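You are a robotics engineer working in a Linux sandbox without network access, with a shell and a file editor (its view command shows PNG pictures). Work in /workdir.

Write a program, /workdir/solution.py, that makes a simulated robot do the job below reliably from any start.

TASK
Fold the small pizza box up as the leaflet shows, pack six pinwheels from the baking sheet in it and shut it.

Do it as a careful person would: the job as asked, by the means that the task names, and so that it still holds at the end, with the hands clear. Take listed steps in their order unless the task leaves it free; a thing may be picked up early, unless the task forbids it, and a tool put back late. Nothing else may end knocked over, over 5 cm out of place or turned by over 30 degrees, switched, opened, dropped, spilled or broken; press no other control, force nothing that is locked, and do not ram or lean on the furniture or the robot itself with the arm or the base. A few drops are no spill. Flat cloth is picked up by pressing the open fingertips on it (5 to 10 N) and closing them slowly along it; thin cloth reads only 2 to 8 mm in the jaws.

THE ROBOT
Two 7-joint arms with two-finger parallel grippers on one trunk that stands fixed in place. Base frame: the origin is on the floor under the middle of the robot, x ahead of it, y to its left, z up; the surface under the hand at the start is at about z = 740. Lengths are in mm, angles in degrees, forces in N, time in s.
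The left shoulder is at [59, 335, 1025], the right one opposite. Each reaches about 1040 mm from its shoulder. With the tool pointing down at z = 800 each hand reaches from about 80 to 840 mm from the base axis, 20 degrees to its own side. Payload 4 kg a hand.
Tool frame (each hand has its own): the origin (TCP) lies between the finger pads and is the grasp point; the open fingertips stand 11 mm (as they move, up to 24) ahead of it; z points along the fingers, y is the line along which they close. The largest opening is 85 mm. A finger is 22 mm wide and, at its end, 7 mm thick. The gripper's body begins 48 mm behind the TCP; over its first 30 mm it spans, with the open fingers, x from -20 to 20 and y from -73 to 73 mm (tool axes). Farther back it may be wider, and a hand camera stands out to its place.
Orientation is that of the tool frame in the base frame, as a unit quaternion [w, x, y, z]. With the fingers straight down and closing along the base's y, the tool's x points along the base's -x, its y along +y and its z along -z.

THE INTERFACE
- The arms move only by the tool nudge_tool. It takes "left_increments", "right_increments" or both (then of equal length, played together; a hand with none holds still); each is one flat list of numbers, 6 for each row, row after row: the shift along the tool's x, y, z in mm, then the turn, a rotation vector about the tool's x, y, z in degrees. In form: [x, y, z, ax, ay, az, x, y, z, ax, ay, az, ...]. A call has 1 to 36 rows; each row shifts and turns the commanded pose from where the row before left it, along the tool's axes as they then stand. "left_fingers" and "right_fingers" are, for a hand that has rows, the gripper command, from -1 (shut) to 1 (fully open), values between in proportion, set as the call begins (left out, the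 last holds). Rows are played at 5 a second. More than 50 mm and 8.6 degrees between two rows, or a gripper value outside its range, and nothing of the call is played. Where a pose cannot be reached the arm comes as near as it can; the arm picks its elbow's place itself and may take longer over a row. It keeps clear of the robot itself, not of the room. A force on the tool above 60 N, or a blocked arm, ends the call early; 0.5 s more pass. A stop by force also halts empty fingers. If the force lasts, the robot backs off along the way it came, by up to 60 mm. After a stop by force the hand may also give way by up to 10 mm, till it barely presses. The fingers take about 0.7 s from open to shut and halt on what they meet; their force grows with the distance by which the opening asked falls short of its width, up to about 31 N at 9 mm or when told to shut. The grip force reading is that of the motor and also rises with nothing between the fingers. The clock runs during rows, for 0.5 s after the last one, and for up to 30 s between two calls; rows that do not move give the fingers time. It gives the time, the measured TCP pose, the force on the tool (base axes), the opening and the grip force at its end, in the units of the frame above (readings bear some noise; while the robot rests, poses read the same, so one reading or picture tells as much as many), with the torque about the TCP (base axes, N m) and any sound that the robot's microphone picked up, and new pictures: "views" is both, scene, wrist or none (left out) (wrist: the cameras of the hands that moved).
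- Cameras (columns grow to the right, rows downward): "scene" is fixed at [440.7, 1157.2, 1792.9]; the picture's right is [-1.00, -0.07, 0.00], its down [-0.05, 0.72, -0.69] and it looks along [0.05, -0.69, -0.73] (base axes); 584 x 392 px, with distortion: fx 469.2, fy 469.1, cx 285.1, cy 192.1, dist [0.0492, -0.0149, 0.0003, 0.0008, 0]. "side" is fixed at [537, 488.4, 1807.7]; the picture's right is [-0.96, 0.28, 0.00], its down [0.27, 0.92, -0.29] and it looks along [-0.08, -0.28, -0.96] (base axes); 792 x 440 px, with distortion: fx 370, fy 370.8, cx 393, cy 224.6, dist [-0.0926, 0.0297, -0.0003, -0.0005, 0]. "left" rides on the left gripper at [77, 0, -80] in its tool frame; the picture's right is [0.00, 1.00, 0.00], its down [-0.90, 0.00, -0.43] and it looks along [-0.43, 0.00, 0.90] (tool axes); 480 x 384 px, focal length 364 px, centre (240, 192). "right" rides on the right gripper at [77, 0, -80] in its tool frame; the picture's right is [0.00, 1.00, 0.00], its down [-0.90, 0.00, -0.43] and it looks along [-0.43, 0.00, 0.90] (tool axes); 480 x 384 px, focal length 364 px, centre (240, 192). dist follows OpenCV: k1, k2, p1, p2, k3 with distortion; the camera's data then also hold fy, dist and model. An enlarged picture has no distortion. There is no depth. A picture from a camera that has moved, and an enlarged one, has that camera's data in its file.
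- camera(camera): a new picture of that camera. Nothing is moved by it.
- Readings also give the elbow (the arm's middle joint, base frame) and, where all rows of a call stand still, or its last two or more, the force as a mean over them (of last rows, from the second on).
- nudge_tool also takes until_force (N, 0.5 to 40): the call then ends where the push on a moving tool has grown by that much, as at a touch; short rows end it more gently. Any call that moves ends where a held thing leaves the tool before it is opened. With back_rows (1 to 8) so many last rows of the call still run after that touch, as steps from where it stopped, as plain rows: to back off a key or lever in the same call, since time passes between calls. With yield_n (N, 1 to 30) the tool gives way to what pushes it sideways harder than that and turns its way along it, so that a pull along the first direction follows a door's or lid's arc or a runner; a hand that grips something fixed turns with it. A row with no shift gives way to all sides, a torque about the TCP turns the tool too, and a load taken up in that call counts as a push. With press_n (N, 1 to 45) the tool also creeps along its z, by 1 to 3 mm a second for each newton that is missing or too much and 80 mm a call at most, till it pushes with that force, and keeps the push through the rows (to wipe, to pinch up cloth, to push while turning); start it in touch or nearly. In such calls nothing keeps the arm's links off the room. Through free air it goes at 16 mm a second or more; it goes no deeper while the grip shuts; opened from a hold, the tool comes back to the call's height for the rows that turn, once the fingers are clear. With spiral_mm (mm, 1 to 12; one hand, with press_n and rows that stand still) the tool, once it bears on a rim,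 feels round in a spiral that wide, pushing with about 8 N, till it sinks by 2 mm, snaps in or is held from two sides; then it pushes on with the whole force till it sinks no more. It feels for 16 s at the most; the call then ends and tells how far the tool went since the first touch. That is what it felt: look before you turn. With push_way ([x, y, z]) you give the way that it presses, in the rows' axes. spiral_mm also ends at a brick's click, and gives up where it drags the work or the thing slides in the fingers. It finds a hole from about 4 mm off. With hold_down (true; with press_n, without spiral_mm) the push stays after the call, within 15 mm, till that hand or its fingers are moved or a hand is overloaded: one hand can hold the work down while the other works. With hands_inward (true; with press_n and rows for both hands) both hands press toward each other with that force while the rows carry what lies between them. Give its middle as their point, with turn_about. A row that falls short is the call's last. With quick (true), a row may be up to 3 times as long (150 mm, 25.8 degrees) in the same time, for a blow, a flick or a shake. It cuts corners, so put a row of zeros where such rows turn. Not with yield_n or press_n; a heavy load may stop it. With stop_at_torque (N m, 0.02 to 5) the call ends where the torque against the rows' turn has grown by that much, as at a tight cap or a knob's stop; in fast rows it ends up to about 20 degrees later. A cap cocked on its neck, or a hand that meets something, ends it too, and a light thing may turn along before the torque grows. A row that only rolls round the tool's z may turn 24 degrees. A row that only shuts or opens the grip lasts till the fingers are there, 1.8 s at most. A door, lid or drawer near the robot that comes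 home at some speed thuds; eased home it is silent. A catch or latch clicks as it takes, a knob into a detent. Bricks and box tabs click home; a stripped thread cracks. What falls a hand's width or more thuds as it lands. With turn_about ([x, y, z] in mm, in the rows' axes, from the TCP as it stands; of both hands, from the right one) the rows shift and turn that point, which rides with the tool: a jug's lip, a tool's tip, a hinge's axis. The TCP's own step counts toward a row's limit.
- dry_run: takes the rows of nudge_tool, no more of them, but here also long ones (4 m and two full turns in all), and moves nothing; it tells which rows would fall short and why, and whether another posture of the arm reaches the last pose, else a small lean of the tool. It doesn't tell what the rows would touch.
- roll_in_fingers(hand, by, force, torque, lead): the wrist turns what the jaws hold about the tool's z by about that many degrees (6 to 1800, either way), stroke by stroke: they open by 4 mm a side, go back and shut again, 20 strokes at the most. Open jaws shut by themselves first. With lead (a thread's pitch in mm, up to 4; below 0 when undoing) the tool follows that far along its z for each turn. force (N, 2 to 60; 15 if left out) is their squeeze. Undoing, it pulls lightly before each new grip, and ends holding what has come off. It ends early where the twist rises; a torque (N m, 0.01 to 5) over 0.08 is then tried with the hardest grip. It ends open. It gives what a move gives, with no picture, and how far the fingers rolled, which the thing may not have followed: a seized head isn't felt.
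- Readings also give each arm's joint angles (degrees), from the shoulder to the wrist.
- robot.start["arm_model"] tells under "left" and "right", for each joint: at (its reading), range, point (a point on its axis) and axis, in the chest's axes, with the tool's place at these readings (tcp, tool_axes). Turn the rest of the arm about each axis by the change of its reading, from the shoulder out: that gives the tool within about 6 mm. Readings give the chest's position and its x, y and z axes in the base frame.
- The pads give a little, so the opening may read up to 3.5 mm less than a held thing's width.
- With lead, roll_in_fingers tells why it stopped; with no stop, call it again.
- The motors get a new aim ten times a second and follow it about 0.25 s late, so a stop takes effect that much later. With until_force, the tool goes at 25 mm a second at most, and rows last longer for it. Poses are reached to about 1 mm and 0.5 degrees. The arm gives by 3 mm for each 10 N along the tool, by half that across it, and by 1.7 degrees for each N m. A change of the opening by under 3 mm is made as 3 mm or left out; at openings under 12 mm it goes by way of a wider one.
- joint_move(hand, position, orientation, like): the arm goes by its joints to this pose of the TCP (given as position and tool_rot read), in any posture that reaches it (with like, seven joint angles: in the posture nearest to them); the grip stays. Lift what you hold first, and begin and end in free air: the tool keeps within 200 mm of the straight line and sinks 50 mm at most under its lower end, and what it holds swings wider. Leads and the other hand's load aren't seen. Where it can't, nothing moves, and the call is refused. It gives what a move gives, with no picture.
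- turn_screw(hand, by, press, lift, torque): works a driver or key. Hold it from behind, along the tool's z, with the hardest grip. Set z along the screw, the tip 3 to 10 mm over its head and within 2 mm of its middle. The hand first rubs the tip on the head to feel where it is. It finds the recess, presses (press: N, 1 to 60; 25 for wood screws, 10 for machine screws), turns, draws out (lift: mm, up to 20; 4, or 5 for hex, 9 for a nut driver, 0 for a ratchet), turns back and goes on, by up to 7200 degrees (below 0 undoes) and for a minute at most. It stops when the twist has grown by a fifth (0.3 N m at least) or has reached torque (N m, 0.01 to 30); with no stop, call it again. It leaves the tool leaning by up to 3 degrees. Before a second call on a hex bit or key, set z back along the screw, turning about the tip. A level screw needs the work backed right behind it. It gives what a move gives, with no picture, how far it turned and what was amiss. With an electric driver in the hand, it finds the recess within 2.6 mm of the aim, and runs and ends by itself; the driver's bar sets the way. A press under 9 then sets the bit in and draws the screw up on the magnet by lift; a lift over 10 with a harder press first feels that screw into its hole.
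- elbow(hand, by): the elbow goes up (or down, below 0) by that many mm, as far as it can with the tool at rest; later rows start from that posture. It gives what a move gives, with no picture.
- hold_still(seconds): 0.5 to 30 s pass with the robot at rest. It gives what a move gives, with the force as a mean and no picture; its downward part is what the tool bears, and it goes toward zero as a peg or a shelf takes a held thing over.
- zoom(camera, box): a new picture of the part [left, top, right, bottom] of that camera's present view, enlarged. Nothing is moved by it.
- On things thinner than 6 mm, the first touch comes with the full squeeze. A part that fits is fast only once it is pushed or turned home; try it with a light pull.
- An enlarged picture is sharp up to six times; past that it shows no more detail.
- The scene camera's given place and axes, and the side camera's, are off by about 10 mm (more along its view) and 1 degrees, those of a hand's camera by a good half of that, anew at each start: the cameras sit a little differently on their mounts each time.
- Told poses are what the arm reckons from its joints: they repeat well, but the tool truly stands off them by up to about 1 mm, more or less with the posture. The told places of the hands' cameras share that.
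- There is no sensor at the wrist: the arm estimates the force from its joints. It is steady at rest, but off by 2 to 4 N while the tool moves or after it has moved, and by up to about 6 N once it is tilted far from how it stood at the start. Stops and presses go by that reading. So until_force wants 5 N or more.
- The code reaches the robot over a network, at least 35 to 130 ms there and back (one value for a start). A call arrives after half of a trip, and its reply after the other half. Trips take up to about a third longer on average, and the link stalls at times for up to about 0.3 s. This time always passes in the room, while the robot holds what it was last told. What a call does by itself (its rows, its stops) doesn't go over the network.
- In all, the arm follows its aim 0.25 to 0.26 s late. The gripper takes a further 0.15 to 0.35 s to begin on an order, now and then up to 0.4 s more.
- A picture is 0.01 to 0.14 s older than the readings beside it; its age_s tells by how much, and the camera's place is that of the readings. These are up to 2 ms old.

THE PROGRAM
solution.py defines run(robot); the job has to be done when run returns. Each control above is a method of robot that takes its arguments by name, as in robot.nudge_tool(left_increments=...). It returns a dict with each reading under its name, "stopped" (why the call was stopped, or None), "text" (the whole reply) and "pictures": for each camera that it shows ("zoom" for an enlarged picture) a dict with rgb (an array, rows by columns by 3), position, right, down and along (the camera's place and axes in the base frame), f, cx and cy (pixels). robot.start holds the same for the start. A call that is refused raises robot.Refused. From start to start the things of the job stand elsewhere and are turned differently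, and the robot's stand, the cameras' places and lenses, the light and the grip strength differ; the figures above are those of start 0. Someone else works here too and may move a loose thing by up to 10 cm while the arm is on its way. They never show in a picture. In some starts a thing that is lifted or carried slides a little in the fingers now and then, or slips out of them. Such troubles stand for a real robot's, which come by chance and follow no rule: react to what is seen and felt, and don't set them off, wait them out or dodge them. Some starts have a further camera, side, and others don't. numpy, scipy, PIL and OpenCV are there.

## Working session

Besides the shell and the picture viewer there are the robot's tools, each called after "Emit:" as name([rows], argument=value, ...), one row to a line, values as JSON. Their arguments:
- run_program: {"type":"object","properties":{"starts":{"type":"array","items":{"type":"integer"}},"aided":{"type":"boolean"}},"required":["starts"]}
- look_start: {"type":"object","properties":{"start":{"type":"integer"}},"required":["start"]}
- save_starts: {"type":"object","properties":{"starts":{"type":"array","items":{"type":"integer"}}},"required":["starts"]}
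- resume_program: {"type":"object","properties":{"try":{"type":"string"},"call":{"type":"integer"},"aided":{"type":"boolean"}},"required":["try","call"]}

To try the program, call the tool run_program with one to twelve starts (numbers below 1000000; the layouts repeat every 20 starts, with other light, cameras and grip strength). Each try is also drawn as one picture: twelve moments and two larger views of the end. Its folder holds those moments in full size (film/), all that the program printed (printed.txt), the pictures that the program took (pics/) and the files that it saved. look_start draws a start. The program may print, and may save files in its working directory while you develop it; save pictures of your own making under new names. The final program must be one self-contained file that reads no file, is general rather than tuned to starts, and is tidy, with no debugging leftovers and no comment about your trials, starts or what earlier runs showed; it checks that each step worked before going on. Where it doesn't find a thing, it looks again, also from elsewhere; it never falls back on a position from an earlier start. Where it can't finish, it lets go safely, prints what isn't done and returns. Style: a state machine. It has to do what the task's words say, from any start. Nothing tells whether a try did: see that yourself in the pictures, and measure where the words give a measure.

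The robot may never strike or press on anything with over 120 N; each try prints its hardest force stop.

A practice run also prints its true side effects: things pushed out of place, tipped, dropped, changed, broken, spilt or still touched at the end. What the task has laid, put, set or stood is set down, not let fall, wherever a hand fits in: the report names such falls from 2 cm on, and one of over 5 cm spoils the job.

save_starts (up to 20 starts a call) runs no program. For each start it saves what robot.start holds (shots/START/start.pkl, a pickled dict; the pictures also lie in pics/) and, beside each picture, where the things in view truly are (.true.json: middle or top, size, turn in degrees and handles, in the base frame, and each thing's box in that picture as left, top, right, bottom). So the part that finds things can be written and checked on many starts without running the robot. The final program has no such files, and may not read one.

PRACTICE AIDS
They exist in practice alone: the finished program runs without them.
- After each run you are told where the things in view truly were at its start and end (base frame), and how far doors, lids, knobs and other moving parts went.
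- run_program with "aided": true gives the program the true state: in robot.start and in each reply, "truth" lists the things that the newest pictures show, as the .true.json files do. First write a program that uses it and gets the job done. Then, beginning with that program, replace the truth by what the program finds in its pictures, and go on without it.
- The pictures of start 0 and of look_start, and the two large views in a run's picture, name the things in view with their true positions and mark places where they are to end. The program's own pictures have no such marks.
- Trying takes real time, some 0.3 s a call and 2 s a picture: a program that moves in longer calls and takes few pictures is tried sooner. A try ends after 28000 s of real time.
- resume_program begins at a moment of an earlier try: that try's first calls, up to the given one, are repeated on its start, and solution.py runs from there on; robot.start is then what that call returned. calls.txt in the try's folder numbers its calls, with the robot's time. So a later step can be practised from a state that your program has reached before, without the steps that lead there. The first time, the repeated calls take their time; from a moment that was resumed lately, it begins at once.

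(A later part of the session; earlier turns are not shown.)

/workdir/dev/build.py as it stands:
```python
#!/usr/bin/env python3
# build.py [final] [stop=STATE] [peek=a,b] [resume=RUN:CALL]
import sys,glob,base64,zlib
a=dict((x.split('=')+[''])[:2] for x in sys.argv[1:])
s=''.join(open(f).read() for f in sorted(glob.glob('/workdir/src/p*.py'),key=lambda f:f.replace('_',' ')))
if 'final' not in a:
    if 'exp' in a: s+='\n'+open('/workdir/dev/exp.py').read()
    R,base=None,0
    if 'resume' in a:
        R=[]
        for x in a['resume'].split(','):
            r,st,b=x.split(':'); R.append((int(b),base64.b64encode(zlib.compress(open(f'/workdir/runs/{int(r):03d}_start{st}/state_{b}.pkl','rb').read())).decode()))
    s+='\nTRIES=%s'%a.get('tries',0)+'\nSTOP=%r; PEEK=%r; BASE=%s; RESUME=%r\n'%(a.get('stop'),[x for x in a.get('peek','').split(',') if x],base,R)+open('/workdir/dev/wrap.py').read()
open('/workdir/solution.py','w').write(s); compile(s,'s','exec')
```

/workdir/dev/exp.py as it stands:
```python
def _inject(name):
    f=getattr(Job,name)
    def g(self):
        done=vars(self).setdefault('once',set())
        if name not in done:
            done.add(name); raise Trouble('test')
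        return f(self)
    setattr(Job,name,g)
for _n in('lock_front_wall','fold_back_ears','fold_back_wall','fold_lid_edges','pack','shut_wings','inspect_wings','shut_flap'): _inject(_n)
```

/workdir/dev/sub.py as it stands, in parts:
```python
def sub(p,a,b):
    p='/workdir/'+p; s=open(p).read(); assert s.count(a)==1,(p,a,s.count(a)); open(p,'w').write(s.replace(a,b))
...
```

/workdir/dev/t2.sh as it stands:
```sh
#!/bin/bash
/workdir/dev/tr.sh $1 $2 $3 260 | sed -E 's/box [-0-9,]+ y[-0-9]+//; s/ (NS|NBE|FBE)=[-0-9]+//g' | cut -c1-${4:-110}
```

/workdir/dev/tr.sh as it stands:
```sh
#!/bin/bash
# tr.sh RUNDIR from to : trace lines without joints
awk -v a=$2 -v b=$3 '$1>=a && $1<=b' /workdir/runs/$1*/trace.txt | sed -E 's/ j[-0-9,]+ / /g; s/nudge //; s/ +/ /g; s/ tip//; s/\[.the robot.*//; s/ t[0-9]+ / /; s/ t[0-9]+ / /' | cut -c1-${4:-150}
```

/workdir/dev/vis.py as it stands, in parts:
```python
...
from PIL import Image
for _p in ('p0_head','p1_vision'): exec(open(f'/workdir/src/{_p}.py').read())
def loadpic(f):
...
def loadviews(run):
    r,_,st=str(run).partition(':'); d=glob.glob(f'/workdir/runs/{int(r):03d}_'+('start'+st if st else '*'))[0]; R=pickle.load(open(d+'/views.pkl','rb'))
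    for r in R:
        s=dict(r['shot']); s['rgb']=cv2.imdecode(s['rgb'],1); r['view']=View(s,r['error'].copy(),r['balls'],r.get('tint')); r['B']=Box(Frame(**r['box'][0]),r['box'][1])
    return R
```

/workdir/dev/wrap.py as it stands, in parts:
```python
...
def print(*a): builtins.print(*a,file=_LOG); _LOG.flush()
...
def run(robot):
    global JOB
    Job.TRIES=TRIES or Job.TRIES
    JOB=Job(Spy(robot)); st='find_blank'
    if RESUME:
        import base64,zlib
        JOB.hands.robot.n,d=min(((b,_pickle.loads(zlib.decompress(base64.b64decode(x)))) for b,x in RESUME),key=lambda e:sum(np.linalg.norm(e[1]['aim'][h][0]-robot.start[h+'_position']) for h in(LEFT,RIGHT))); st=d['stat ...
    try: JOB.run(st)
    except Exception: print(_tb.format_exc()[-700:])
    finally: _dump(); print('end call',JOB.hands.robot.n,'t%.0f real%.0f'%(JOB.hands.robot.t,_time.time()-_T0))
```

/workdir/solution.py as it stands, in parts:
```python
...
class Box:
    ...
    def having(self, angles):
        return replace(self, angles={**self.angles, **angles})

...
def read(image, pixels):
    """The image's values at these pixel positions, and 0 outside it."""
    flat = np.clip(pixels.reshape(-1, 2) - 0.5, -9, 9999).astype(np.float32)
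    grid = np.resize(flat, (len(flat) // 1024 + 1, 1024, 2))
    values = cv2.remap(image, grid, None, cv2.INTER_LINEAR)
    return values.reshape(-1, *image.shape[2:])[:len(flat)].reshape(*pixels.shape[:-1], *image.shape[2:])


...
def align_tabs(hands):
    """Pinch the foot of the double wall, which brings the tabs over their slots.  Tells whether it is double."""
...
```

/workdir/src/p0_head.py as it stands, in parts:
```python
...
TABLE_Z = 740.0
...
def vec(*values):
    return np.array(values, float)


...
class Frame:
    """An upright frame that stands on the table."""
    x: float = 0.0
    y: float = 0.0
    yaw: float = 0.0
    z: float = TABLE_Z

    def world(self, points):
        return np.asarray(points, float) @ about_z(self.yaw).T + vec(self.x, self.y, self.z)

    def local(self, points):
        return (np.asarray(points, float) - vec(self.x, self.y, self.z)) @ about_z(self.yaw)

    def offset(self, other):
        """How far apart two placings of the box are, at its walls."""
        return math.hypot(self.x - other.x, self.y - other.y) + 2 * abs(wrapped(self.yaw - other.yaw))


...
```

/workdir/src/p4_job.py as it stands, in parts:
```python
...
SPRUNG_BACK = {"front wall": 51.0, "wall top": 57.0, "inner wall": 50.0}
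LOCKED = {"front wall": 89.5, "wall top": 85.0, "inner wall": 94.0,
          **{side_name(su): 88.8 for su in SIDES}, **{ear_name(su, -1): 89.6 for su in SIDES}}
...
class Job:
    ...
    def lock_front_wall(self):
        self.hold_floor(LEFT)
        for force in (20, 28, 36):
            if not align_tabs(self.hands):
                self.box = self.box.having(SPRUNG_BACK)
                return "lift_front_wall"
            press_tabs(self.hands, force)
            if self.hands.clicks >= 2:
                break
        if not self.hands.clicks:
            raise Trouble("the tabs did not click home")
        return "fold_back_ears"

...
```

```bash
cd /workdir; cut -c1-130 runs/082_start57/log.txt; dev/t2.sh 082_start57 293 304
```

```text
== roll_front_wall call 292 t0 real731
  stop 303 stopped in row 6 (right hand): the held thing left the tool; the commanded pose is now the measured one
== lock_front_wall call 310 t683 real796
lock_front_wall: test
 v1 c322 l 0.96 0.26 398.9 241.7 -3.5 d(-0 2 1)
== lift_front_wall call 322 t719 real833
 v3 c333 r 0.68 0.27 399.3 242.9 -3.6 d(0 3 0) FW=89/90 WT=7/79 IW=94/100
== lock_front_wall call 333 t739 real868
  heard 341 click, click
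== fold_back_ears call 343 t765 real905
fold_back_ears: test
 v5 c355 l 0.80 0.30 399.3 242.0 -3.8 d(-1 2 0)
== fold_back_ears call 355 t802 real934
 v6 c358 l 0.79 0.39 399.1 241.7 -3.9 d(-1 2 0) WT=8/92
 v7 c364 l 0.77 0.41 399.6 242.1 -3.8 d(-0 1 0) FW=96/90 WT=8/92 IW=94/88 FBE=-0/?
 v8 c373 l 0.72 0.33 399.3 242.6 -4.1 d(-1 2 -0) FW=97/90 WT=-4/92 IW=94/89 FBE=86/86
 v9 c376 l 0.82 0.35 399.9 242.4 -3.9 d(-0 1 0) FW=98/90 WT=-14/92 IW=94/89 NBE=-7/?
 v10 c385 l 0.78 0.31 399.3 242.6 -4.0 d(-1 2 0) FW=98/90 WT=-13/92 IW=94/89 NBE=82/?
== fold_back_wall call 386 t860 real1033
fold_back_wall: test
 v12 c398 l 0.77 0.39 399.4 242.3 -3.9 d(-1 1 0)
== fold_back_wall call 398 t895 real1055
 v13 c402 l 0.69 0.48 400.3 242.1 -3.8 d(0 1 0) FW=95/89 WT=-24/91 IW=94/89 BW=1/?
 v14 c414 l 0.88 0.35 393.2 148.4 -4.0 d(0 1 0) FW=94/89 WT=-24/89 BW=28/?
== fold_lid_edges call 414 t937 real1106
fold_lid_edges: test
 v16 c425 l 0.78 0.39 393.0 148.3 -4.1 d(0 1 -0)
== fold_lid_edges call 425 t968 real1125
 v17 c432 l 0.88 0.37 393.1 148.1 -4.0 d(0 1 0) FW=98/90 WT=-44/89 FW=1/?
 v18 c444 l 0.88 0.39 393.3 148.3 -4.0 d(-1 1 0) FW=98/90 WT=-44/89 FW=69/?
 v19 c447 l 0.88 0.40 393.3 147.9 -4.0 d(-1 1 0) FW=98/90 WT=-44/89 NW=2/?
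  stop 455 stopped in row 10 (left hand): the held thing left the tool; the commanded pose is now the measured one
 v20 c461 l 0.84 0.43 393.1 148.1 -3.7 d(0 1 0) FW=98/90 WT=-44/89 NW=68/?
 v21 c464 l 0.85 0.43 392.8 148.3 -3.7 d(-0 1 0) FW=98/90 WT=-44/89 FLA=-1/?
 v22 c475 l 0.82 0.54 393.4 148.6 -3.7 d(0 2 0) FW=98/90 WT=-44/89 FLA=56/?
 v23 c478 l 0.79 0.40 394.0 148.4 -3.6 d(1 1 0) FW=95/90 WT=-48/89 FLA=59/?
== pack call 480 t1099 real1348
pack: test
 v25 c491 l 0.80 0.33 393.1 148.1 -3.8 d(0 1 0)
== pack call 491 t1134 real1374
 v26 c495 l 0.84 0.43 392.9 148.5 -3.9 d(-0 2 0) FW=100/89 WT=-60/88
 pw5/25 pw4/3 pw2/2  stop 511 stopped in row 3 (right hand): the held thing left the tool; the commanded pose is now the measured 
 H v30 c520 l 0.79 0.51 393.6 148.0 -3.5 d(1 1 1) FW=100/89 WT=-60/88
 H v32 c530 l 0.83 0.43 393.1 148.9 -3.8 d(0 2 0) FW=100/89 WT=-60/88
 pw5/24 pw5/3 pw2/2 H v36 c552 l 0.87 0.43 392.9 148.5 -3.9 d(-0 2 0) FW=100/89 WT=-60/88
 H v38 c562 l 0.83 0.43 393.0 148.6 -3.9 d(-0 2 0) FW=100/89 WT=-60/88
 pw5/24 pw4/3 pw2/3 H v42 c584 l 0.85 0.43 392.6 148.5 -3.9 d(-0 1 0) FW=100/89 WT=-60/88
 H v44 c594 l 0.84 0.43 392.7 148.6 -3.9 d(-0 2 0) FW=100/89 WT=-60/88
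 pw5/24 pw3/3 pw1/1  stop 610 stopped in row 3 (right hand): the held thing left the tool; the commanded pose is now the measured 
 H v48 c619 l 0.83 0.48 393.0 148.3 -3.7 d(0 1 0) FW=100/89 WT=-60/88
 H v50 c629 l 0.83 0.44 392.7 148.6 -3.9 d(-0 2 0) FW=100/89 WT=-60/88
 pw5/4 pw2/3 pw1/3 H v54 c645 l 0.83 0.43 392.7 148.5 -3.9 d(-0 2 0) FW=100/89 WT=-60/88
 H v56 c655 l 0.84 0.44 392.7 148.5 -3.9 d(-0 2 0) FW=100/89 WT=-60/88
 pw5/4 pw2/2 pw1/3  stop 669 stopped in row 3 (right hand): the held thing left the tool; the commanded pose is now the measured o
 H v60 c678 l 0.84 0.43 392.6 148.5 -4.0 d(-0 1 0) FW=100/89 WT=-60/88
 H v62 c688 l 0.81 0.43 392.6 148.5 -3.9 d(-0 2 0) FW=100/89 WT=-60/88
== shut_wings call 688 t1353 real1621
shut_wings: test
== inspect_lid call 692 t1359 real1626
 v64 shut 0.00 394.3 147.7 -3.4 d(1 1 1) FW=100/89 WT=-60/88 LID=0/-1
== shut_wings call 700 t1379 real1641
 v65 c704 l 0.91 0.48 393.2 148.1 -3.7 d(0 1 0) FW=100/89 WT=-60/88 BW=28/?
== inspect_wings call 715 t1418 real1705
inspect_wings: test
== inspect_lid call 719 t1426 real1718
 v67 shut 0.00 394.9 140.2 -3.0 d(2 3 0) FW=100/89 WT=-60/88 LID=58/59 NW=69/87 FW=69/87
== inspect_wings call 729 t1450 real1738
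 v68 c732 r 0.80 0.42 393.2 139.4 -2.9 d(0 2 0) LID=64/64 NW=87/87 FW=88/87
== shut_flap call 732 t1452 real1746
shut_flap: test
== inspect_lid call 736 t1463 real1762
 v70 shut 0.00 395.0 139.3 -2.9 d(1 2 0) FW=100/89 WT=-58/88 LID=61/61
== inspect_wings call 746 t1492 real1785
 v71 c749 r 0.80 0.44 393.7 139.7 -3.0 d(-0 3 -0) LID=64/64 NW=87/87 FW=88/87
== shut_flap call 749 t1494 real1792
  stop 758 stopped in row 2 (right hand): the held thing left the tool; the commanded pose is now the measured one
  stop 759 stopped in row 3 (right hand): the held thing left the tool; the commanded pose is now the measured one
  stop 762 stopped in row 3 (right hand): the held thing left the tool; the commanded pose is now the measured one
== inspect_lid call 774 t1546 real1885
 v73 shut 0.00 395.2 138.5 -3.4 d(1 -1 -0) FW=101/89 WT=-58/88 LID=92/92 FLA=66/88
The box is folded, packed with six pinwheels and shut.
end call 783 t1567 real1903
293 r -0.3 -145.6 135.9 F -3 2 0 g76.4 f0 e2  FS=84 IW=8 WT=54 FFE=81 FW=17 
294 r -0.6 -133.4 44.5 F -1 0 4 g76.4 f0 e3  IW=8 WT=54 FW=17 FS=84 NFE=81 FFE=81 
295 r 0.4 -74.2 59.4 F -2 -7 3 g77.2 f3 e3  IW=8 WT=54 FW=85 FS=81 FFE=89 NFE=89 
296 r 0.9 -82.9 67.8 F -1 -1 1 g77.2 f2 e4  IW=8 WT=54 FW=84 FS=81 FFE=88 NFE=88 
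297 r 0.8 -88.1 64.3 F -1 -3 1 g66.8 f2 e4  WT=54 IW=8 FW=83 FS=81 FFE=88 NFE=88 
298 r 0.9 -92.1 59.8 F -2 -4 1 g56.8 f2 e4  WT=54 IW=8 FW=84 FS=81 FFE=88 NFE=88 
299 r 0.6 -95.7 56.3 F -1 -2 -0 g46.4 f2 e4  WT=54 IW=8 FW=84 FS=81 FFE=89 NFE=89 
300 r 0.4 -98.8 52.1 F 1 -4 2 g37.2 f2 e4  WT=54 FW=84 IW=8 FS=81 FFE=88 NFE=88 
301 r 0.5 -85.6 23.8 F -1 -3 9 g37.2 f3 e3  WT=98 IW=33 FW=90 FS=90 FFE=92 NFE=92 
302 r 0.7 -90.3 22.7 F -1 -8 7 g27.9 f8 e4  WT=97 IW=48 FW=90 FS=90 FFE=90 NFE=90 
303 r -0.4 -93.6 14.1 F -1 2 2 g28.3 f4 e2  IW=59 WT=98 FW=90 NFE=90 FS=90 FFE=90 ['stopped in row 6 (right ha
304 r -0.1 -94.9 15.3 F -0 1 6 g31.2 f12 e3  IW=61 WT=96 FW=90 NFE=90 FS=90 FFE=90 
```

```bash
cd /workdir; cat > /tmp/e.py <<'EOF'
exec(open('/workdir/dev/sub.py').read())
p='src/p4_job.py'
sub(p,'''            if not align_tabs(self.hands):
                self.box = self.box.having(SPRUNG_BACK)
                return "lift_front_wall"
''','''            double = align_tabs(self.hands)
            self.box = self.box.having(LOCKED if double else SPRUNG_BACK)
            if not double:
                return "lift_front_wall"
''')
p='src/p0_head.py'
sub(p,'''    yaw: float = 0.0
    z: float = TABLE_Z
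''','''    yaw: float = 0.0
''')
s=open('/workdir/'+p).read().replace('vec(self.x, self.y, self.z)','vec(self.x, self.y, TABLE_Z)'); open('/workdir/'+p,'w').write(s)
EOF
python3 /tmp/e.py; python3 dev/build.py final; python3 -m pyflakes solution.py 2>&1 | head; awk 'length>120{print FILENAME": "FNR}' solution.py
python3 - <<'EOF'
import ast,re
s=open('/workdir/solution.py').read(); t=ast.parse(s)
names=set()
for n in ast.walk(t):
    if isinstance(n,(ast.FunctionDef,ast.ClassDef)): names.add(n.name)
    if isinstance(n,ast.Name) and isinstance(n.ctx,ast.Store): names.add(n.id)
    if isinstance(n,ast.alias): names.add(n.asname or n.name)
    if isinstance(n,ast.arg): names.add(n.arg)
print([n for n in names if len(re.findall(r'\b'+n+r'\b',s))<2])
for f in ast.walk(t):
    if isinstance(f,ast.FunctionDef):
        st={n.id for n in ast.walk(f) if isinstance(n,ast.Name) and isinstance(n.ctx,ast.Store)}|{a.arg for a in f.args.args}
        ld={n.id for n in ast.walk(f) if isinstance(n,ast.Name) and isinstance(n.ctx,ast.Load)}
        u=st-ld-{'_','self'}
        if u: print(f.name,u)
print(len(s.splitlines()))
EOF
grep -n "Frame(\*\*" dev/wrap.py dev/vis.py | cut -c1-60
```

```text
python3.13: No module named pyflakes
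['EDGES_OF', '__getitem__']
search {'score'}
1746
dev/wrap.py:93:        JOB.hands.robot.n,d=min(((b,_pickle.l
dev/vis.py:19:        s=dict(r['shot']); s['rgb']=cv2.imdeco
```

```bash
cd /workdir; sed -i '/^EDGES_OF = /d' src/p0_head.py
sed -i "s/Frame(\*\*d\['box'\]\[0\])/Frame(*[d['box'][0][k] for k in('x','y','yaw')])/" dev/wrap.py
sed -i "s/Frame(\*\*r\['box'\]\[0\])/Frame(*[r['box'][0][k] for k in('x','y','yaw')])/" dev/vis.py
python3 dev/build.py final; python3 -c "import solution"; rm -rf __pycache__; cp -r src /tmp/src_083
```

```text
(no output)
```

Emit:
run_program(starts=[100,101])

```text
start 100: the program ran to its end; ended at 1001 s after 575 calls; force stops 0; side effects: none; picture: runs/083_start100/film.png
truly, at the start (base frame, mm): small pizza box middle [429.0, 259.0, 741.0], turned 9.0 degrees; pinwheel middle [538.0, -51.0, 755.0], turned 8.0 degrees; small pizza box inside top [429.0, 260.0, 743.0], turned 9.0 degrees; pinwheel middle [683.0, -155.0, 755.0], turned 129.0 degrees; pinwheel middle [614.0, -192.0, 755.0], turned 73.0 degrees; pinwheel middle [645.0, -84.0, 755.0], turned 19.0 degrees; pinwheel middle [607.0, -14.0, 755.0], turned 126.0 degrees; pinwheel middle [576.0, -121.0, 755.0], turned -148.0 degrees; small pizza box right side middle [549.0, 277.0, 741.0], turned to 0.0 degrees (shut 90.0, open 0.0); baking sheet middle [610.0, -103.0, 744.0], turned 28.0 degrees; small pizza box right front ear middle [568.0, 151.0, 741.0], turned to -0.0 degrees (shut 90.0, open 0.0); small pizza box front wall middle [448.0, 134.0, 741.0], turned to -0.0 degrees (shut 90.0, open 0.0); small pizza box wall top middle [453.0, 106.0, 741.0], turned to -0.0 degrees (shut 90.0, open 0.0); small pizza box inner wall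 middle [457.0, 79.0, 741.0], turned to 0.0 degrees (shut 90.0, open 0.0); small pizza box right back ear middle [530.0, 401.0, 741.0], turned to 0.0 degrees (shut 90.0, open 0.0); small pizza box left side middle [310.0, 241.0, 741.0], turned to 0.0 degrees (shut 90.0, open 0.0)
truly, at the end (base frame, mm): small pizza box middle [464.0, 136.0, 741.0], turned -1.0 degrees; pinwheel middle [519.0, 174.0, 754.0], turned 8.0 degrees; small pizza box inside top [464.0, 137.0, 743.0], turned -1.0 degrees; pinwheel middle [463.0, 176.0, 754.0], turned 126.0 degrees; pinwheel middle [407.0, 174.0, 754.0], turned 19.0 degrees; pinwheel middle [517.0, 105.0, 754.0], turned -148.0 degrees; pinwheel middle [461.0, 105.0, 754.0], turned 129.0 degrees; pinwheel middle [408.0, 106.0, 754.0], turned 74.0 degrees; small pizza box wall top middle [462.0, 37.0, 791.0], turned to 86.3 degrees (shut 90.0, open 0.0); baking sheet middle [610.0, -103.0, 744.0], turned 28.0 degrees; small pizza box front wall middle [462.0, 34.0, 766.0], turned to 89.4 degrees (shut 90.0, open 0.0); small pizza box left front ear middle [395.0, 38.0, 766.0], turned to 89.6 degrees (shut 90.0, open 0.0); small pizza box inner wall middle [463.0, 41.0, 767.0], turned to 92.9 degrees (shut 90.0, open 0.0); small pizza box lid flap middle [463.0, 44.0, 766.0], turned to 89.3 degrees (shut 90.0, open 0.0); small pizza box right front ear middle [530.0, 36.0, 766.0], turned to 89.6 degrees (shut 90.0, open 0.0); small pizza box back wall middle [466.0, 237.0, 766.0], turned to 90.3 degrees (shut 90.0, open 0.0)
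truly, parts that move: small pizza box right side turns from 90 (shut) to 0 (open) degrees: 0 at the start, 0 to 141.5 on the way, 89.2 at the end; small pizza box right front ear turns from 90 (shut) to 0 (open) degrees: -0 at the start, -14.6 to 133.7 on the way, 89.6 at the end; small pizza box front wall turns from 90 (shut) to 0 (open) degrees: -0 at the start, -0.1 to 90.6 on the way, 89.4 at the end; small pizza box wall top turns from 90 (shut) to 0 (open) degrees: -0 at the start, -0 to 98.1 on the way, 86.3 at the end; small pizza box inner wall turns from 90 (shut) to 0 (open) degrees: 0 at the start, -0.2 to 114 on the way, 92.9 at the end; small pizza box right back ear turns from 90 (shut) to 0 (open) degrees: 0 at the start, -14.5 to 148.8 on the way, 89.8 at the end; small pizza box left side turns from 90 (shut) to 0 (open) degrees: 0 at the start, 0 to 140.6 on the way, 89.3 at the end; small pizza box back wall turns from 90 (shut) to 0 (open) degrees: -0 at the start, -0 to 90.5 on the way, 90.3 at the end
The box is folded, packed with six pinwheels and shut.

start 101: the program ran to its end; ended at 993 s after 558 calls; force stops 0; side effects: none; picture: runs/083_start101/film.png
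truly, at the start (base frame, mm): small pizza box middle [393.0, 225.0, 741.0], turned -10.0 degrees; pinwheel middle [458.0, -251.0, 755.0], turned 144.0 degrees; small pizza box inside top [394.0, 226.0, 743.0], turned -10.0 degrees; pinwheel middle [501.0, -97.0, 755.0], turned -151.0 degrees; pinwheel middle [404.0, -153.0, 755.0], turned 155.0 degrees; pinwheel middle [480.0, -174.0, 755.0], turned -12.0 degrees; pinwheel middle [426.0, -76.0, 755.0], turned -95.0 degrees; pinwheel middle [383.0, -230.0, 755.0], turned -98.0 degrees; pizza box leaflet middle [698.0, 222.0, 873.0], turned -94.0 degrees; small pizza box right side middle [513.0, 203.0, 741.0], turned to 0.0 degrees (shut 90.0, open 0.0); baking sheet middle [442.0, -163.0, 744.0], turned 164.0 degrees; small pizza box right front ear middle [490.0, 78.0, 741.0], turned to -0.0 degrees (shut 90.0, open 0.0); small pizza box front wall middle [371.0, 101.0, 741.0], turned to -0.0 degrees (shut 90.0, open 0.0); small pizza box right back ear middle [535.0, 327.0, 741.0], turned to 0.0 degrees (shut 90.0, open 0.0); small pizza box wall top middle [366.0, 73.0, 741.0], turned to -0.0 degrees (shut 90.0, open 0.0); small pizza box inner wall middle [361.0, 46.0, 741.0], turned to 0.0 degrees (shut 90.0, open 0.0)
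truly, at the end (base frame, mm): small pizza box middle [405.0, 127.0, 741.0], turned -2.0 degrees; pinwheel middle [459.0, 163.0, 754.0], turned -94.0 degrees; small pizza box inside top [405.0, 128.0, 743.0], turned -2.0 degrees; pinwheel middle [403.0, 167.0, 754.0], turned -151.0 degrees; pinwheel middle [348.0, 170.0, 754.0], turned 155.0 degrees; pinwheel middle [455.0, 94.0, 754.0], turned -11.0 degrees; pinwheel middle [399.0, 97.0, 754.0], turned -98.0 degrees; pinwheel middle [345.0, 101.0, 754.0], turned 144.0 degrees; baking sheet middle [442.0, -163.0, 744.0], turned 164.0 degrees; small pizza box wall top middle [401.0, 28.0, 791.0], turned to 88.0 degrees (shut 90.0, open 0.0); small pizza box front wall middle [401.0, 25.0, 766.0], turned to 89.4 degrees (shut 90.0, open 0.0); small pizza box inner wall middle [401.0, 32.0, 767.0], turned to 91.1 degrees (shut 90.0, open 0.0); small pizza box left front ear middle [333.0, 31.0, 766.0], turned to 89.6 degrees (shut 90.0, open 0.0); small pizza box lid flap middle [401.0, 36.0, 765.0], turned to 88.4 degrees (shut 90.0, open 0.0); small pizza box right front ear middle [468.0, 26.0, 766.0], turned to 89.6 degrees (shut 90.0, open 0.0); small pizza box back wall middle [409.0, 228.0, 766.0], turned to 89.9 degrees (shut 90.0, open 0.0)
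truly, parts that move: small pizza box right side turns from 90 (shut) to 0 (open) degrees: 0 at the start, 0 to 140.5 on the way, 89.4 at the end; small pizza box right front ear turns from 90 (shut) to 0 (open) degrees: -0 at the start, -12.5 to 137.7 on the way, 89.6 at the end; small pizza box front wall turns from 90 (shut) to 0 (open) degrees: -0 at the start, -0.1 to 90.6 on the way, 89.4 at the end; small pizza box right back ear turns from 90 (shut) to 0 (open) degrees: 0 at the start, -12.5 to 146.9 on the way, 89.6 at the end; small pizza box wall top turns from 90 (shut) to 0 (open) degrees: -0 at the start, -0 to 98.8 on the way, 88 at the end; small pizza box inner wall turns from 90 (shut) to 0 (open) degrees: 0 at the start, -0.2 to 110.7 on the way, 91.1 at the end; small pizza box back wall turns from 90 (shut) to 0 (open) degrees: -0 at the start, -0 to 90.5 on the way, 89.9 at the end; small pizza box left front ear turns from 90 (shut) to 0 (open) degrees: -0 at the start, -18.9 to 135.7 on the way, 89.6 at the end
The box is folded, packed with six pinwheels and shut.
```

View /workdir/runs/083_start100/film.png

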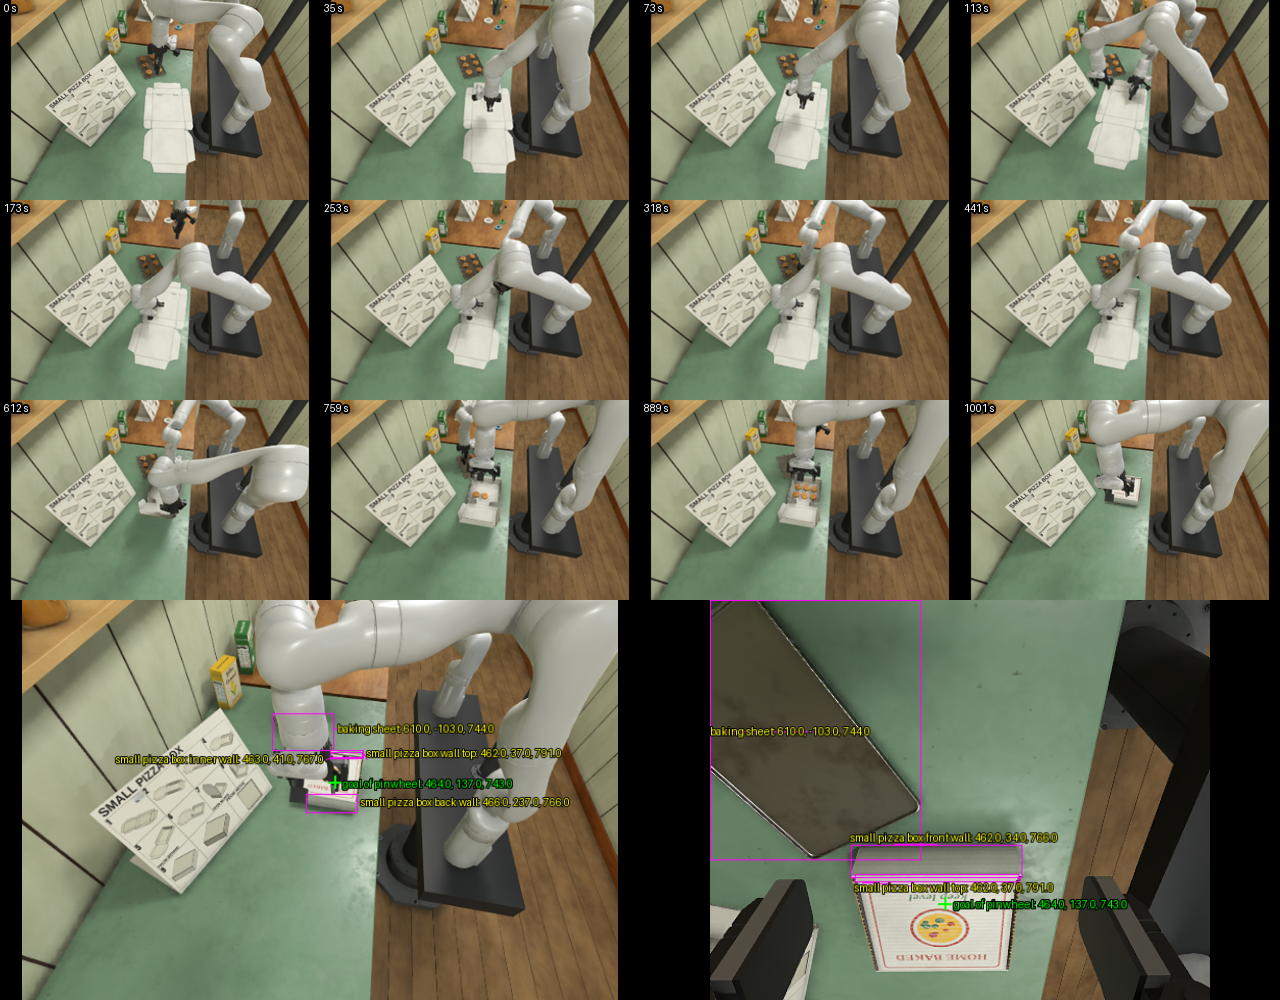

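```bash
cd /workdir; cp solution.py /tmp/final_083.py; ls runs/083_start100; head -c 600 runs/083_start100/calls.txt
```

```text
calls.txt
film
film.png
pics
printed.txt
solution.py
1 2.7 s joint_move
2 5.0 s joint_move
3 6.4 s nudge_tool
4 7.1 s nudge_tool
5 7.2 s camera
6 10.5 s nudge_tool
7 11.2 s nudge_tool
8 11.3 s camera
9 15.8 s nudge_tool
10 16.6 s nudge_tool
11 16.6 s camera
12 19.6 s nudge_tool
13 20.4 s nudge_tool
14 20.4 s camera
15 23.4 s nudge_tool
16 24.1 s nudge_tool
17 24.2 s camera
18 27.6 s nudge_tool
19 28.4 s nudge_tool
20 28.4 s camera
21 31.9 s nudge_tool
22 32.7 s nudge_tool
23 32.7 s camera
24 34.9 s nudge_tool
25 35.8 s nudge_tool
26 38.1 s nudge_tool
27 40.4 s nudge_tool
28 41.7 s nudge_tool
29 42.9 s nudge_tool
30 44.4 s nudge_tool
31 45.2 s nu
```

```bash
cd /workdir; python3 dev/build.py
```

```text
(no output)
```

Emit:
run_program(starts=[102,103,104,105,106,107,108,109,110,111,112,113], aided=true)

```text
start 102: the program ran to its end; ended at 1371 s after 742 calls; force stops 0; side effects: none; picture: runs/084_start102/film.png
truly, at the start (base frame, mm): small pizza box middle [546.0, 216.0, 741.0], turned 30.0 degrees; pinwheel middle [683.0, -251.0, 755.0], turned -59.0 degrees; small pizza box inside top [545.0, 218.0, 743.0], turned 30.0 degrees; pinwheel middle [724.0, -147.0, 755.0], turned 27.0 degrees; pinwheel middle [693.0, -73.0, 755.0], turned -112.0 degrees; pinwheel middle [652.0, -177.0, 755.0], turned -167.0 degrees; pinwheel middle [621.0, -104.0, 755.0], turned -56.0 degrees; pinwheel middle [755.0, -220.0, 755.0], turned -178.0 degrees; small pizza box left side middle [441.0, 156.0, 741.0], turned to 0.0 degrees (shut 90.0, open 0.0); small pizza box front wall middle [609.0, 106.0, 741.0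], turned to -0.0 degrees (shut 90.0, open 0.0); small pizza box left front ear middle [504.0, 46.0, 741.0], turned to 0.0 degrees (shut 90.0, open 0.0); small pizza box wall top middle [622.0, 82.0, 741.0], turned to -0.0 degrees (shut 90.0, open 0.0); small pizza box inner wall middle [636.0, 58.0, 741.0], turned to -0.0 degrees (shut 90.0, open 0.0); small pizza box right side middle [651.0, 276.0, 741.0], turned to 0.0 degrees (shut 90.0, open 0.0); small pizza box back wall middle [484.0, 326.0, 741.0], turned to -0.0 degrees (shut 90.0, open 0.0); small pizza box left back ear middle [379.0, 266.0, 741.0], turned to 0.0 degrees (shut 90.0, open 0.0)
truly, at the end (base frame, mm): small pizza box middle [557.0, 121.0, 741.0], turned 11.0 degrees; pinwheel middle [606.0, 172.0, 754.0], turned -57.0 degrees; small pizza box inside top [557.0, 122.0, 743.0], turned 11.0 degrees; pinwheel middle [548.0, 159.0, 754.0], turned -113.0 degrees; pinwheel middle [497.0, 150.0, 754.0], turned 27.0 degrees; pinwheel middle [617.0, 104.0, 754.0], turned -167.0 degrees; pinwheel middle [564.0, 92.0, 754.0], turned -177.0 degrees; pinwheel middle [507.0, 81.0, 754.0], turned -60.0 degrees; baking sheet middle [689.0, -166.0, 744.0], turned -158.0 degrees; small pizza box wall top middle [577.0, 24.0, 791.0], turned to 87.9 degrees (shut 90.0, open 0.0); small pizza box front wall middle [577.0, 21.0, 766.0], turned to 89.4 degrees (shut 90.0, open 0.0); small pizza box left front ear middle [511.0, 11.0, 766.0], turned to 89.6 degrees (shut 90.0, open 0.0); small pizza box inner wall middle [576.0, 28.0, 767.0], turned to 91.3 degrees (shut 90.0, open 0.0); small pizza box lid flap middle [575.0, 31.0, 765.0], turned to 88.7 degrees (shut 90.0, open 0.0); small pizza box right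 front ear middle [643.0, 38.0, 766.0], turned to 89.6 degrees (shut 90.0, open 0.0); small pizza box back wall middle [537.0, 220.0, 766.0], turned to 89.9 degrees (shut 90.0, open 0.0)
truly, parts that move: small pizza box left side turns from 90 (shut) to 0 (open) degrees: 0 at the start, 0 to 141.4 on the way, 89.3 at the end; small pizza box front wall turns from 90 (shut) to 0 (open) degrees: -0 at the start, -0.1 to 90.6 on the way, 89.4 at the end; small pizza box left front ear turns from 90 (shut) to 0 (open) degrees: 0 at the start, -14.4 to 138.6 on the way, 89.6 at the end; small pizza box wall top turns from 90 (shut) to 0 (open) degrees: -0 at the start, -0 to 100.8 on the way, 87.9 at the end; small pizza box inner wall turns from 90 (shut) to 0 (open) degrees: -0 at the start, -0 to 111.6 on the way, 91.3 at the end; small pizza box right side turns from 90 (shut) to 0 (open) degrees: 0 at the start, 0 to 139.7 on the way, 89.4 at the end; small pizza box back wall turns from 90 (shut) to 0 (open) degrees: -0 at the start, -0 to 90.3 on the way, 89.9 at the end; small pizza box left back ear turns from 90 (shut) to 0 (open) degrees: 0 at the start, -14.4 to 145.7 on the way, 89.6 at the end

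start 103: the program ran to its end; ended at 1017 s after 583 calls; force stops 0; side effects: none; picture: runs/084_start103/film.png
truly, at the start (base frame, mm): small pizza box middle [400.0, 273.0, 741.0], turned 16.0 degrees; pinwheel middle [489.0, -175.0, 755.0], turned 118.0 degrees; small pizza box inside top [399.0, 275.0, 743.0], turned 16.0 degrees; pinwheel middle [465.0, -99.0, 755.0], turned 8.0 degrees; pinwheel middle [442.0, -22.0, 755.0], turned 115.0 degrees; pinwheel middle [414.0, -198.0, 755.0], turned 62.0 degrees; pinwheel middle [367.0, -45.0, 755.0], turned -3.0 degrees; pinwheel middle [391.0, -122.0, 755.0], turned -159.0 degrees; small pizza box right front ear middle [551.0, 183.0, 741.0], turned to -0.0 degrees (shut 90.0, open 0.0); small pizza box front wall middle [434.0, 152.0, 741.0], turned to -0.0 degrees (shut 90.0, open 0.0); small pizza box wall top middle [441.0, 125.0, 741.0], turned to -0.0 degrees (shut 90.0, open 0.0); small pizza box right side middle [516.0, 306.0, 741.0], turned to 0.0 degrees (shut 90.0, open 0.0); small pizza box inner wall middle [449.0, 99.0, 741.0], turned to 0.0 degrees (shut 90.0, open 0.0); pizza box leaflet middle [766.0, 277.0, 873.0], turned -71.0 degrees; baking sheet middle [428.0, -110.0, 744.0], turned 17.0 degrees; small pizza box left front ear middle [318.0, 118.0, 741.0], turned to -0.0 degrees (shut 90.0, open 0.0)
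truly, at the end (base frame, mm): small pizza box middle [424.0, 163.0, 741.0], turned 3.0 degrees; pinwheel middle [476.0, 207.0, 754.0], turned 115.0 degrees; small pizza box inside top [424.0, 165.0, 743.0], turned 3.0 degrees; pinwheel middle [421.0, 204.0, 754.0], turned -4.0 degrees; pinwheel middle [364.0, 201.0, 754.0], turned 7.0 degrees; pinwheel middle [478.0, 139.0, 754.0], turned -158.0 degrees; pinwheel middle [423.0, 134.0, 754.0], turned 118.0 degrees; pinwheel middle [368.0, 133.0, 754.0], turned 61.0 degrees; baking sheet middle [428.0, -110.0, 744.0], turned 17.0 degrees; small pizza box wall top middle [429.0, 65.0, 791.0], turned to 88.4 degrees (shut 90.0, open 0.0); small pizza box front wall middle [429.0, 62.0, 766.0], turned to 89.4 degrees (shut 90.0, open 0.0); small pizza box left front ear middle [361.0, 62.0, 766.0], turned to 89.6 degrees (shut 90.0, open 0.0); small pizza box inner wall middle [429.0, 69.0, 767.0], turned to 90.8 degrees (shut 90.0, open 0.0); small pizza box lid flap middle [428.0, 72.0, 765.0], turned to 88.8 degrees (shut 90.0, open 0.0); small pizza box right front ear middle [496.0, 69.0, 766.0], turned to 89.6 degrees (shut 90.0, open 0.0); small pizza box back wall middle [418.0, 265.0, 766.0], turned to 90.2 degrees (shut 90.0, open 0.0)
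truly, parts that move: small pizza box right front ear turns from 90 (shut) to 0 (open) degrees: -0 at the start, -17.3 to 135.9 on the way, 89.6 at the end; small pizza box front wall turns from 90 (shut) to 0 (open) degrees: -0 at the start, -0.1 to 90.6 on the way, 89.4 at the end; small pizza box wall top turns from 90 (shut) to 0 (open) degrees: -0 at the start, -0 to 100.6 on the way, 88.4 at the end; small pizza box right side turns from 90 (shut) to 0 (open) degrees: 0 at the start, 0 to 142.3 on the way, 89.4 at the end; small pizza box inner wall turns from 90 (shut) to 0 (open) degrees: 0 at the start, 0 to 110.7 on the way, 90.8 at the end; small pizza box left front ear turns from 90 (shut) to 0 (open) degrees: -0 at the start, -14 to 136.5 on the way, 89.6 at the end; small pizza box left side turns from 90 (shut) to 0 (open) degrees: 0 at the start, 0 to 141.3 on the way, 89.4 at the end; small pizza box back wall turns from 90 (shut) to 0 (open) degrees: -0 at the start, -0 to 90.5 on the way, 90.2 at the end

start 104: the program ran to its end; ended at 1345 s after 718 calls; force stops 0; side effects: none; picture: runs/084_start104/film.png
truly, at the start (base frame, mm): small pizza box middle [378.0, 111.0, 741.0], turned -3.0 degrees; pinwheel middle [485.0, -287.0, 755.0], turned -52.0 degrees; small pizza box inside top [378.0, 113.0, 743.0], turned -3.0 degrees; pinwheel middle [431.0, -346.0, 755.0], turned 59.0 degrees; pinwheel middle [427.0, -235.0, 755.0], turned 142.0 degrees; pinwheel middle [539.0, -228.0, 755.0], turned 55.0 degrees; pinwheel middle [373.0, -294.0, 755.0], turned 2.0 degrees; pinwheel middle [481.0, -176.0, 755.0], turned -63.0 degrees; small pizza box front wall middle [370.0, -15.0, 741.0], turned to -0.0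 degrees (shut 90.0, open 0.0); baking sheet middle [456.0, -261.0, 744.0], turned -42.0 degrees; small pizza box wall top middle [369.0, -43.0, 741.0], turned to -0.0 degrees (shut 90.0, open 0.0); small pizza box inner wall middle [367.0, -70.0, 741.0], turned to 0.0 degrees (shut 90.0, open 0.0); small pizza box right front ear middle [491.0, -23.0, 741.0], turned to -0.0 degrees (shut 90.0, open 0.0); small pizza box left front ear middle [250.0, -10.0, 741.0], turned to -0.0 degrees (shut 90.0, open 0.0); small pizza box right side middle [499.0, 104.0, 741.0], turned to 0.0 degrees (shut 90.0, open 0.0); small pizza box left side middle [257.0, 118.0, 741.0], turned to 0.0 degrees (shut 90.0, open 0.0)
truly, at the end (base frame, mm): small pizza box middle [455.0, 114.0, 741.0], turned -3.0 degrees; pinwheel middle [511.0, 151.0, 754.0], turned -64.0 degrees; small pizza box inside top [455.0, 116.0, 743.0], turned -3.0 degrees; pinwheel middle [454.0, 153.0, 754.0], turned 54.0 degrees; pinwheel middle [402.0, 157.0, 754.0], turned 141.0 degrees; pinwheel middle [507.0, 81.0, 754.0], turned -53.0 degrees; pinwheel middle [451.0, 85.0, 754.0], turned 0.0 degrees; pinwheel middle [398.0, 88.0, 754.0], turned 57.0 degrees; baking sheet middle [456.0, -261.0, 744.0], turned -42.0 degrees; small pizza box wall top middle [449.0, 16.0, 791.0], turned to 88.4 degrees (shut 90.0, open 0.0); small pizza box front wall middle [449.0, 12.0, 766.0], turned to 89.4 degrees (shut 90.0, open 0.0); small pizza box inner wall middle [449.0, 20.0, 767.0], turned to 90.8 degrees (shut 90.0, open 0.0); small pizza box left front ear middle [382.0, 20.0, 766.0], turned to 89.6 degrees (shut 90.0, open 0.0); small pizza box lid flap middle [449.0, 23.0, 764.0], turned to 88.0 degrees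 (shut 90.0, open 0.0); small pizza box right front ear middle [516.0, 12.0, 766.0], turned to 89.6 degrees (shut 90.0, open 0.0); small pizza box back wall middle [460.0, 216.0, 766.0], turned to 89.8 degrees (shut 90.0, open 0.0)
truly, parts that move: small pizza box front wall turns from 90 (shut) to 0 (open) degrees: -0 at the start, -0.1 to 90.6 on the way, 89.4 at the end; small pizza box wall top turns from 90 (shut) to 0 (open) degrees: -0 at the start, -0.3 to 99 on the way, 88.4 at the end; small pizza box inner wall turns from 90 (shut) to 0 (open) degrees: 0 at the start, -0.4 to 108.2 on the way, 90.8 at the end; small pizza box right front ear turns from 90 (shut) to 0 (open) degrees: -0 at the start, -9.3 to 136.7 on the way, 89.6 at the end; small pizza box left front ear turns from 90 (shut) to 0 (open) degrees: -0 at the start, -18.6 to 136.9 on the way, 89.6 at the end; small pizza box right side turns from 90 (shut) to 0 (open) degrees: 0 at the start, 0 to 139 on the way, 89.1 at the end; small pizza box left side turns from 90 (shut) to 0 (open) degrees: 0 at the start, 0 to 142.8 on the way, 89.4 at the end; small pizza box right back ear turns from 90 (shut) to 0 (open) degrees: 0 at the start, -9.3 to 149 on the way, 89.6 at the end

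start 105: the program ran to its end; ended at 1024 s after 580 calls; force stops 0; side effects: none; picture: runs/084_start105/film.png
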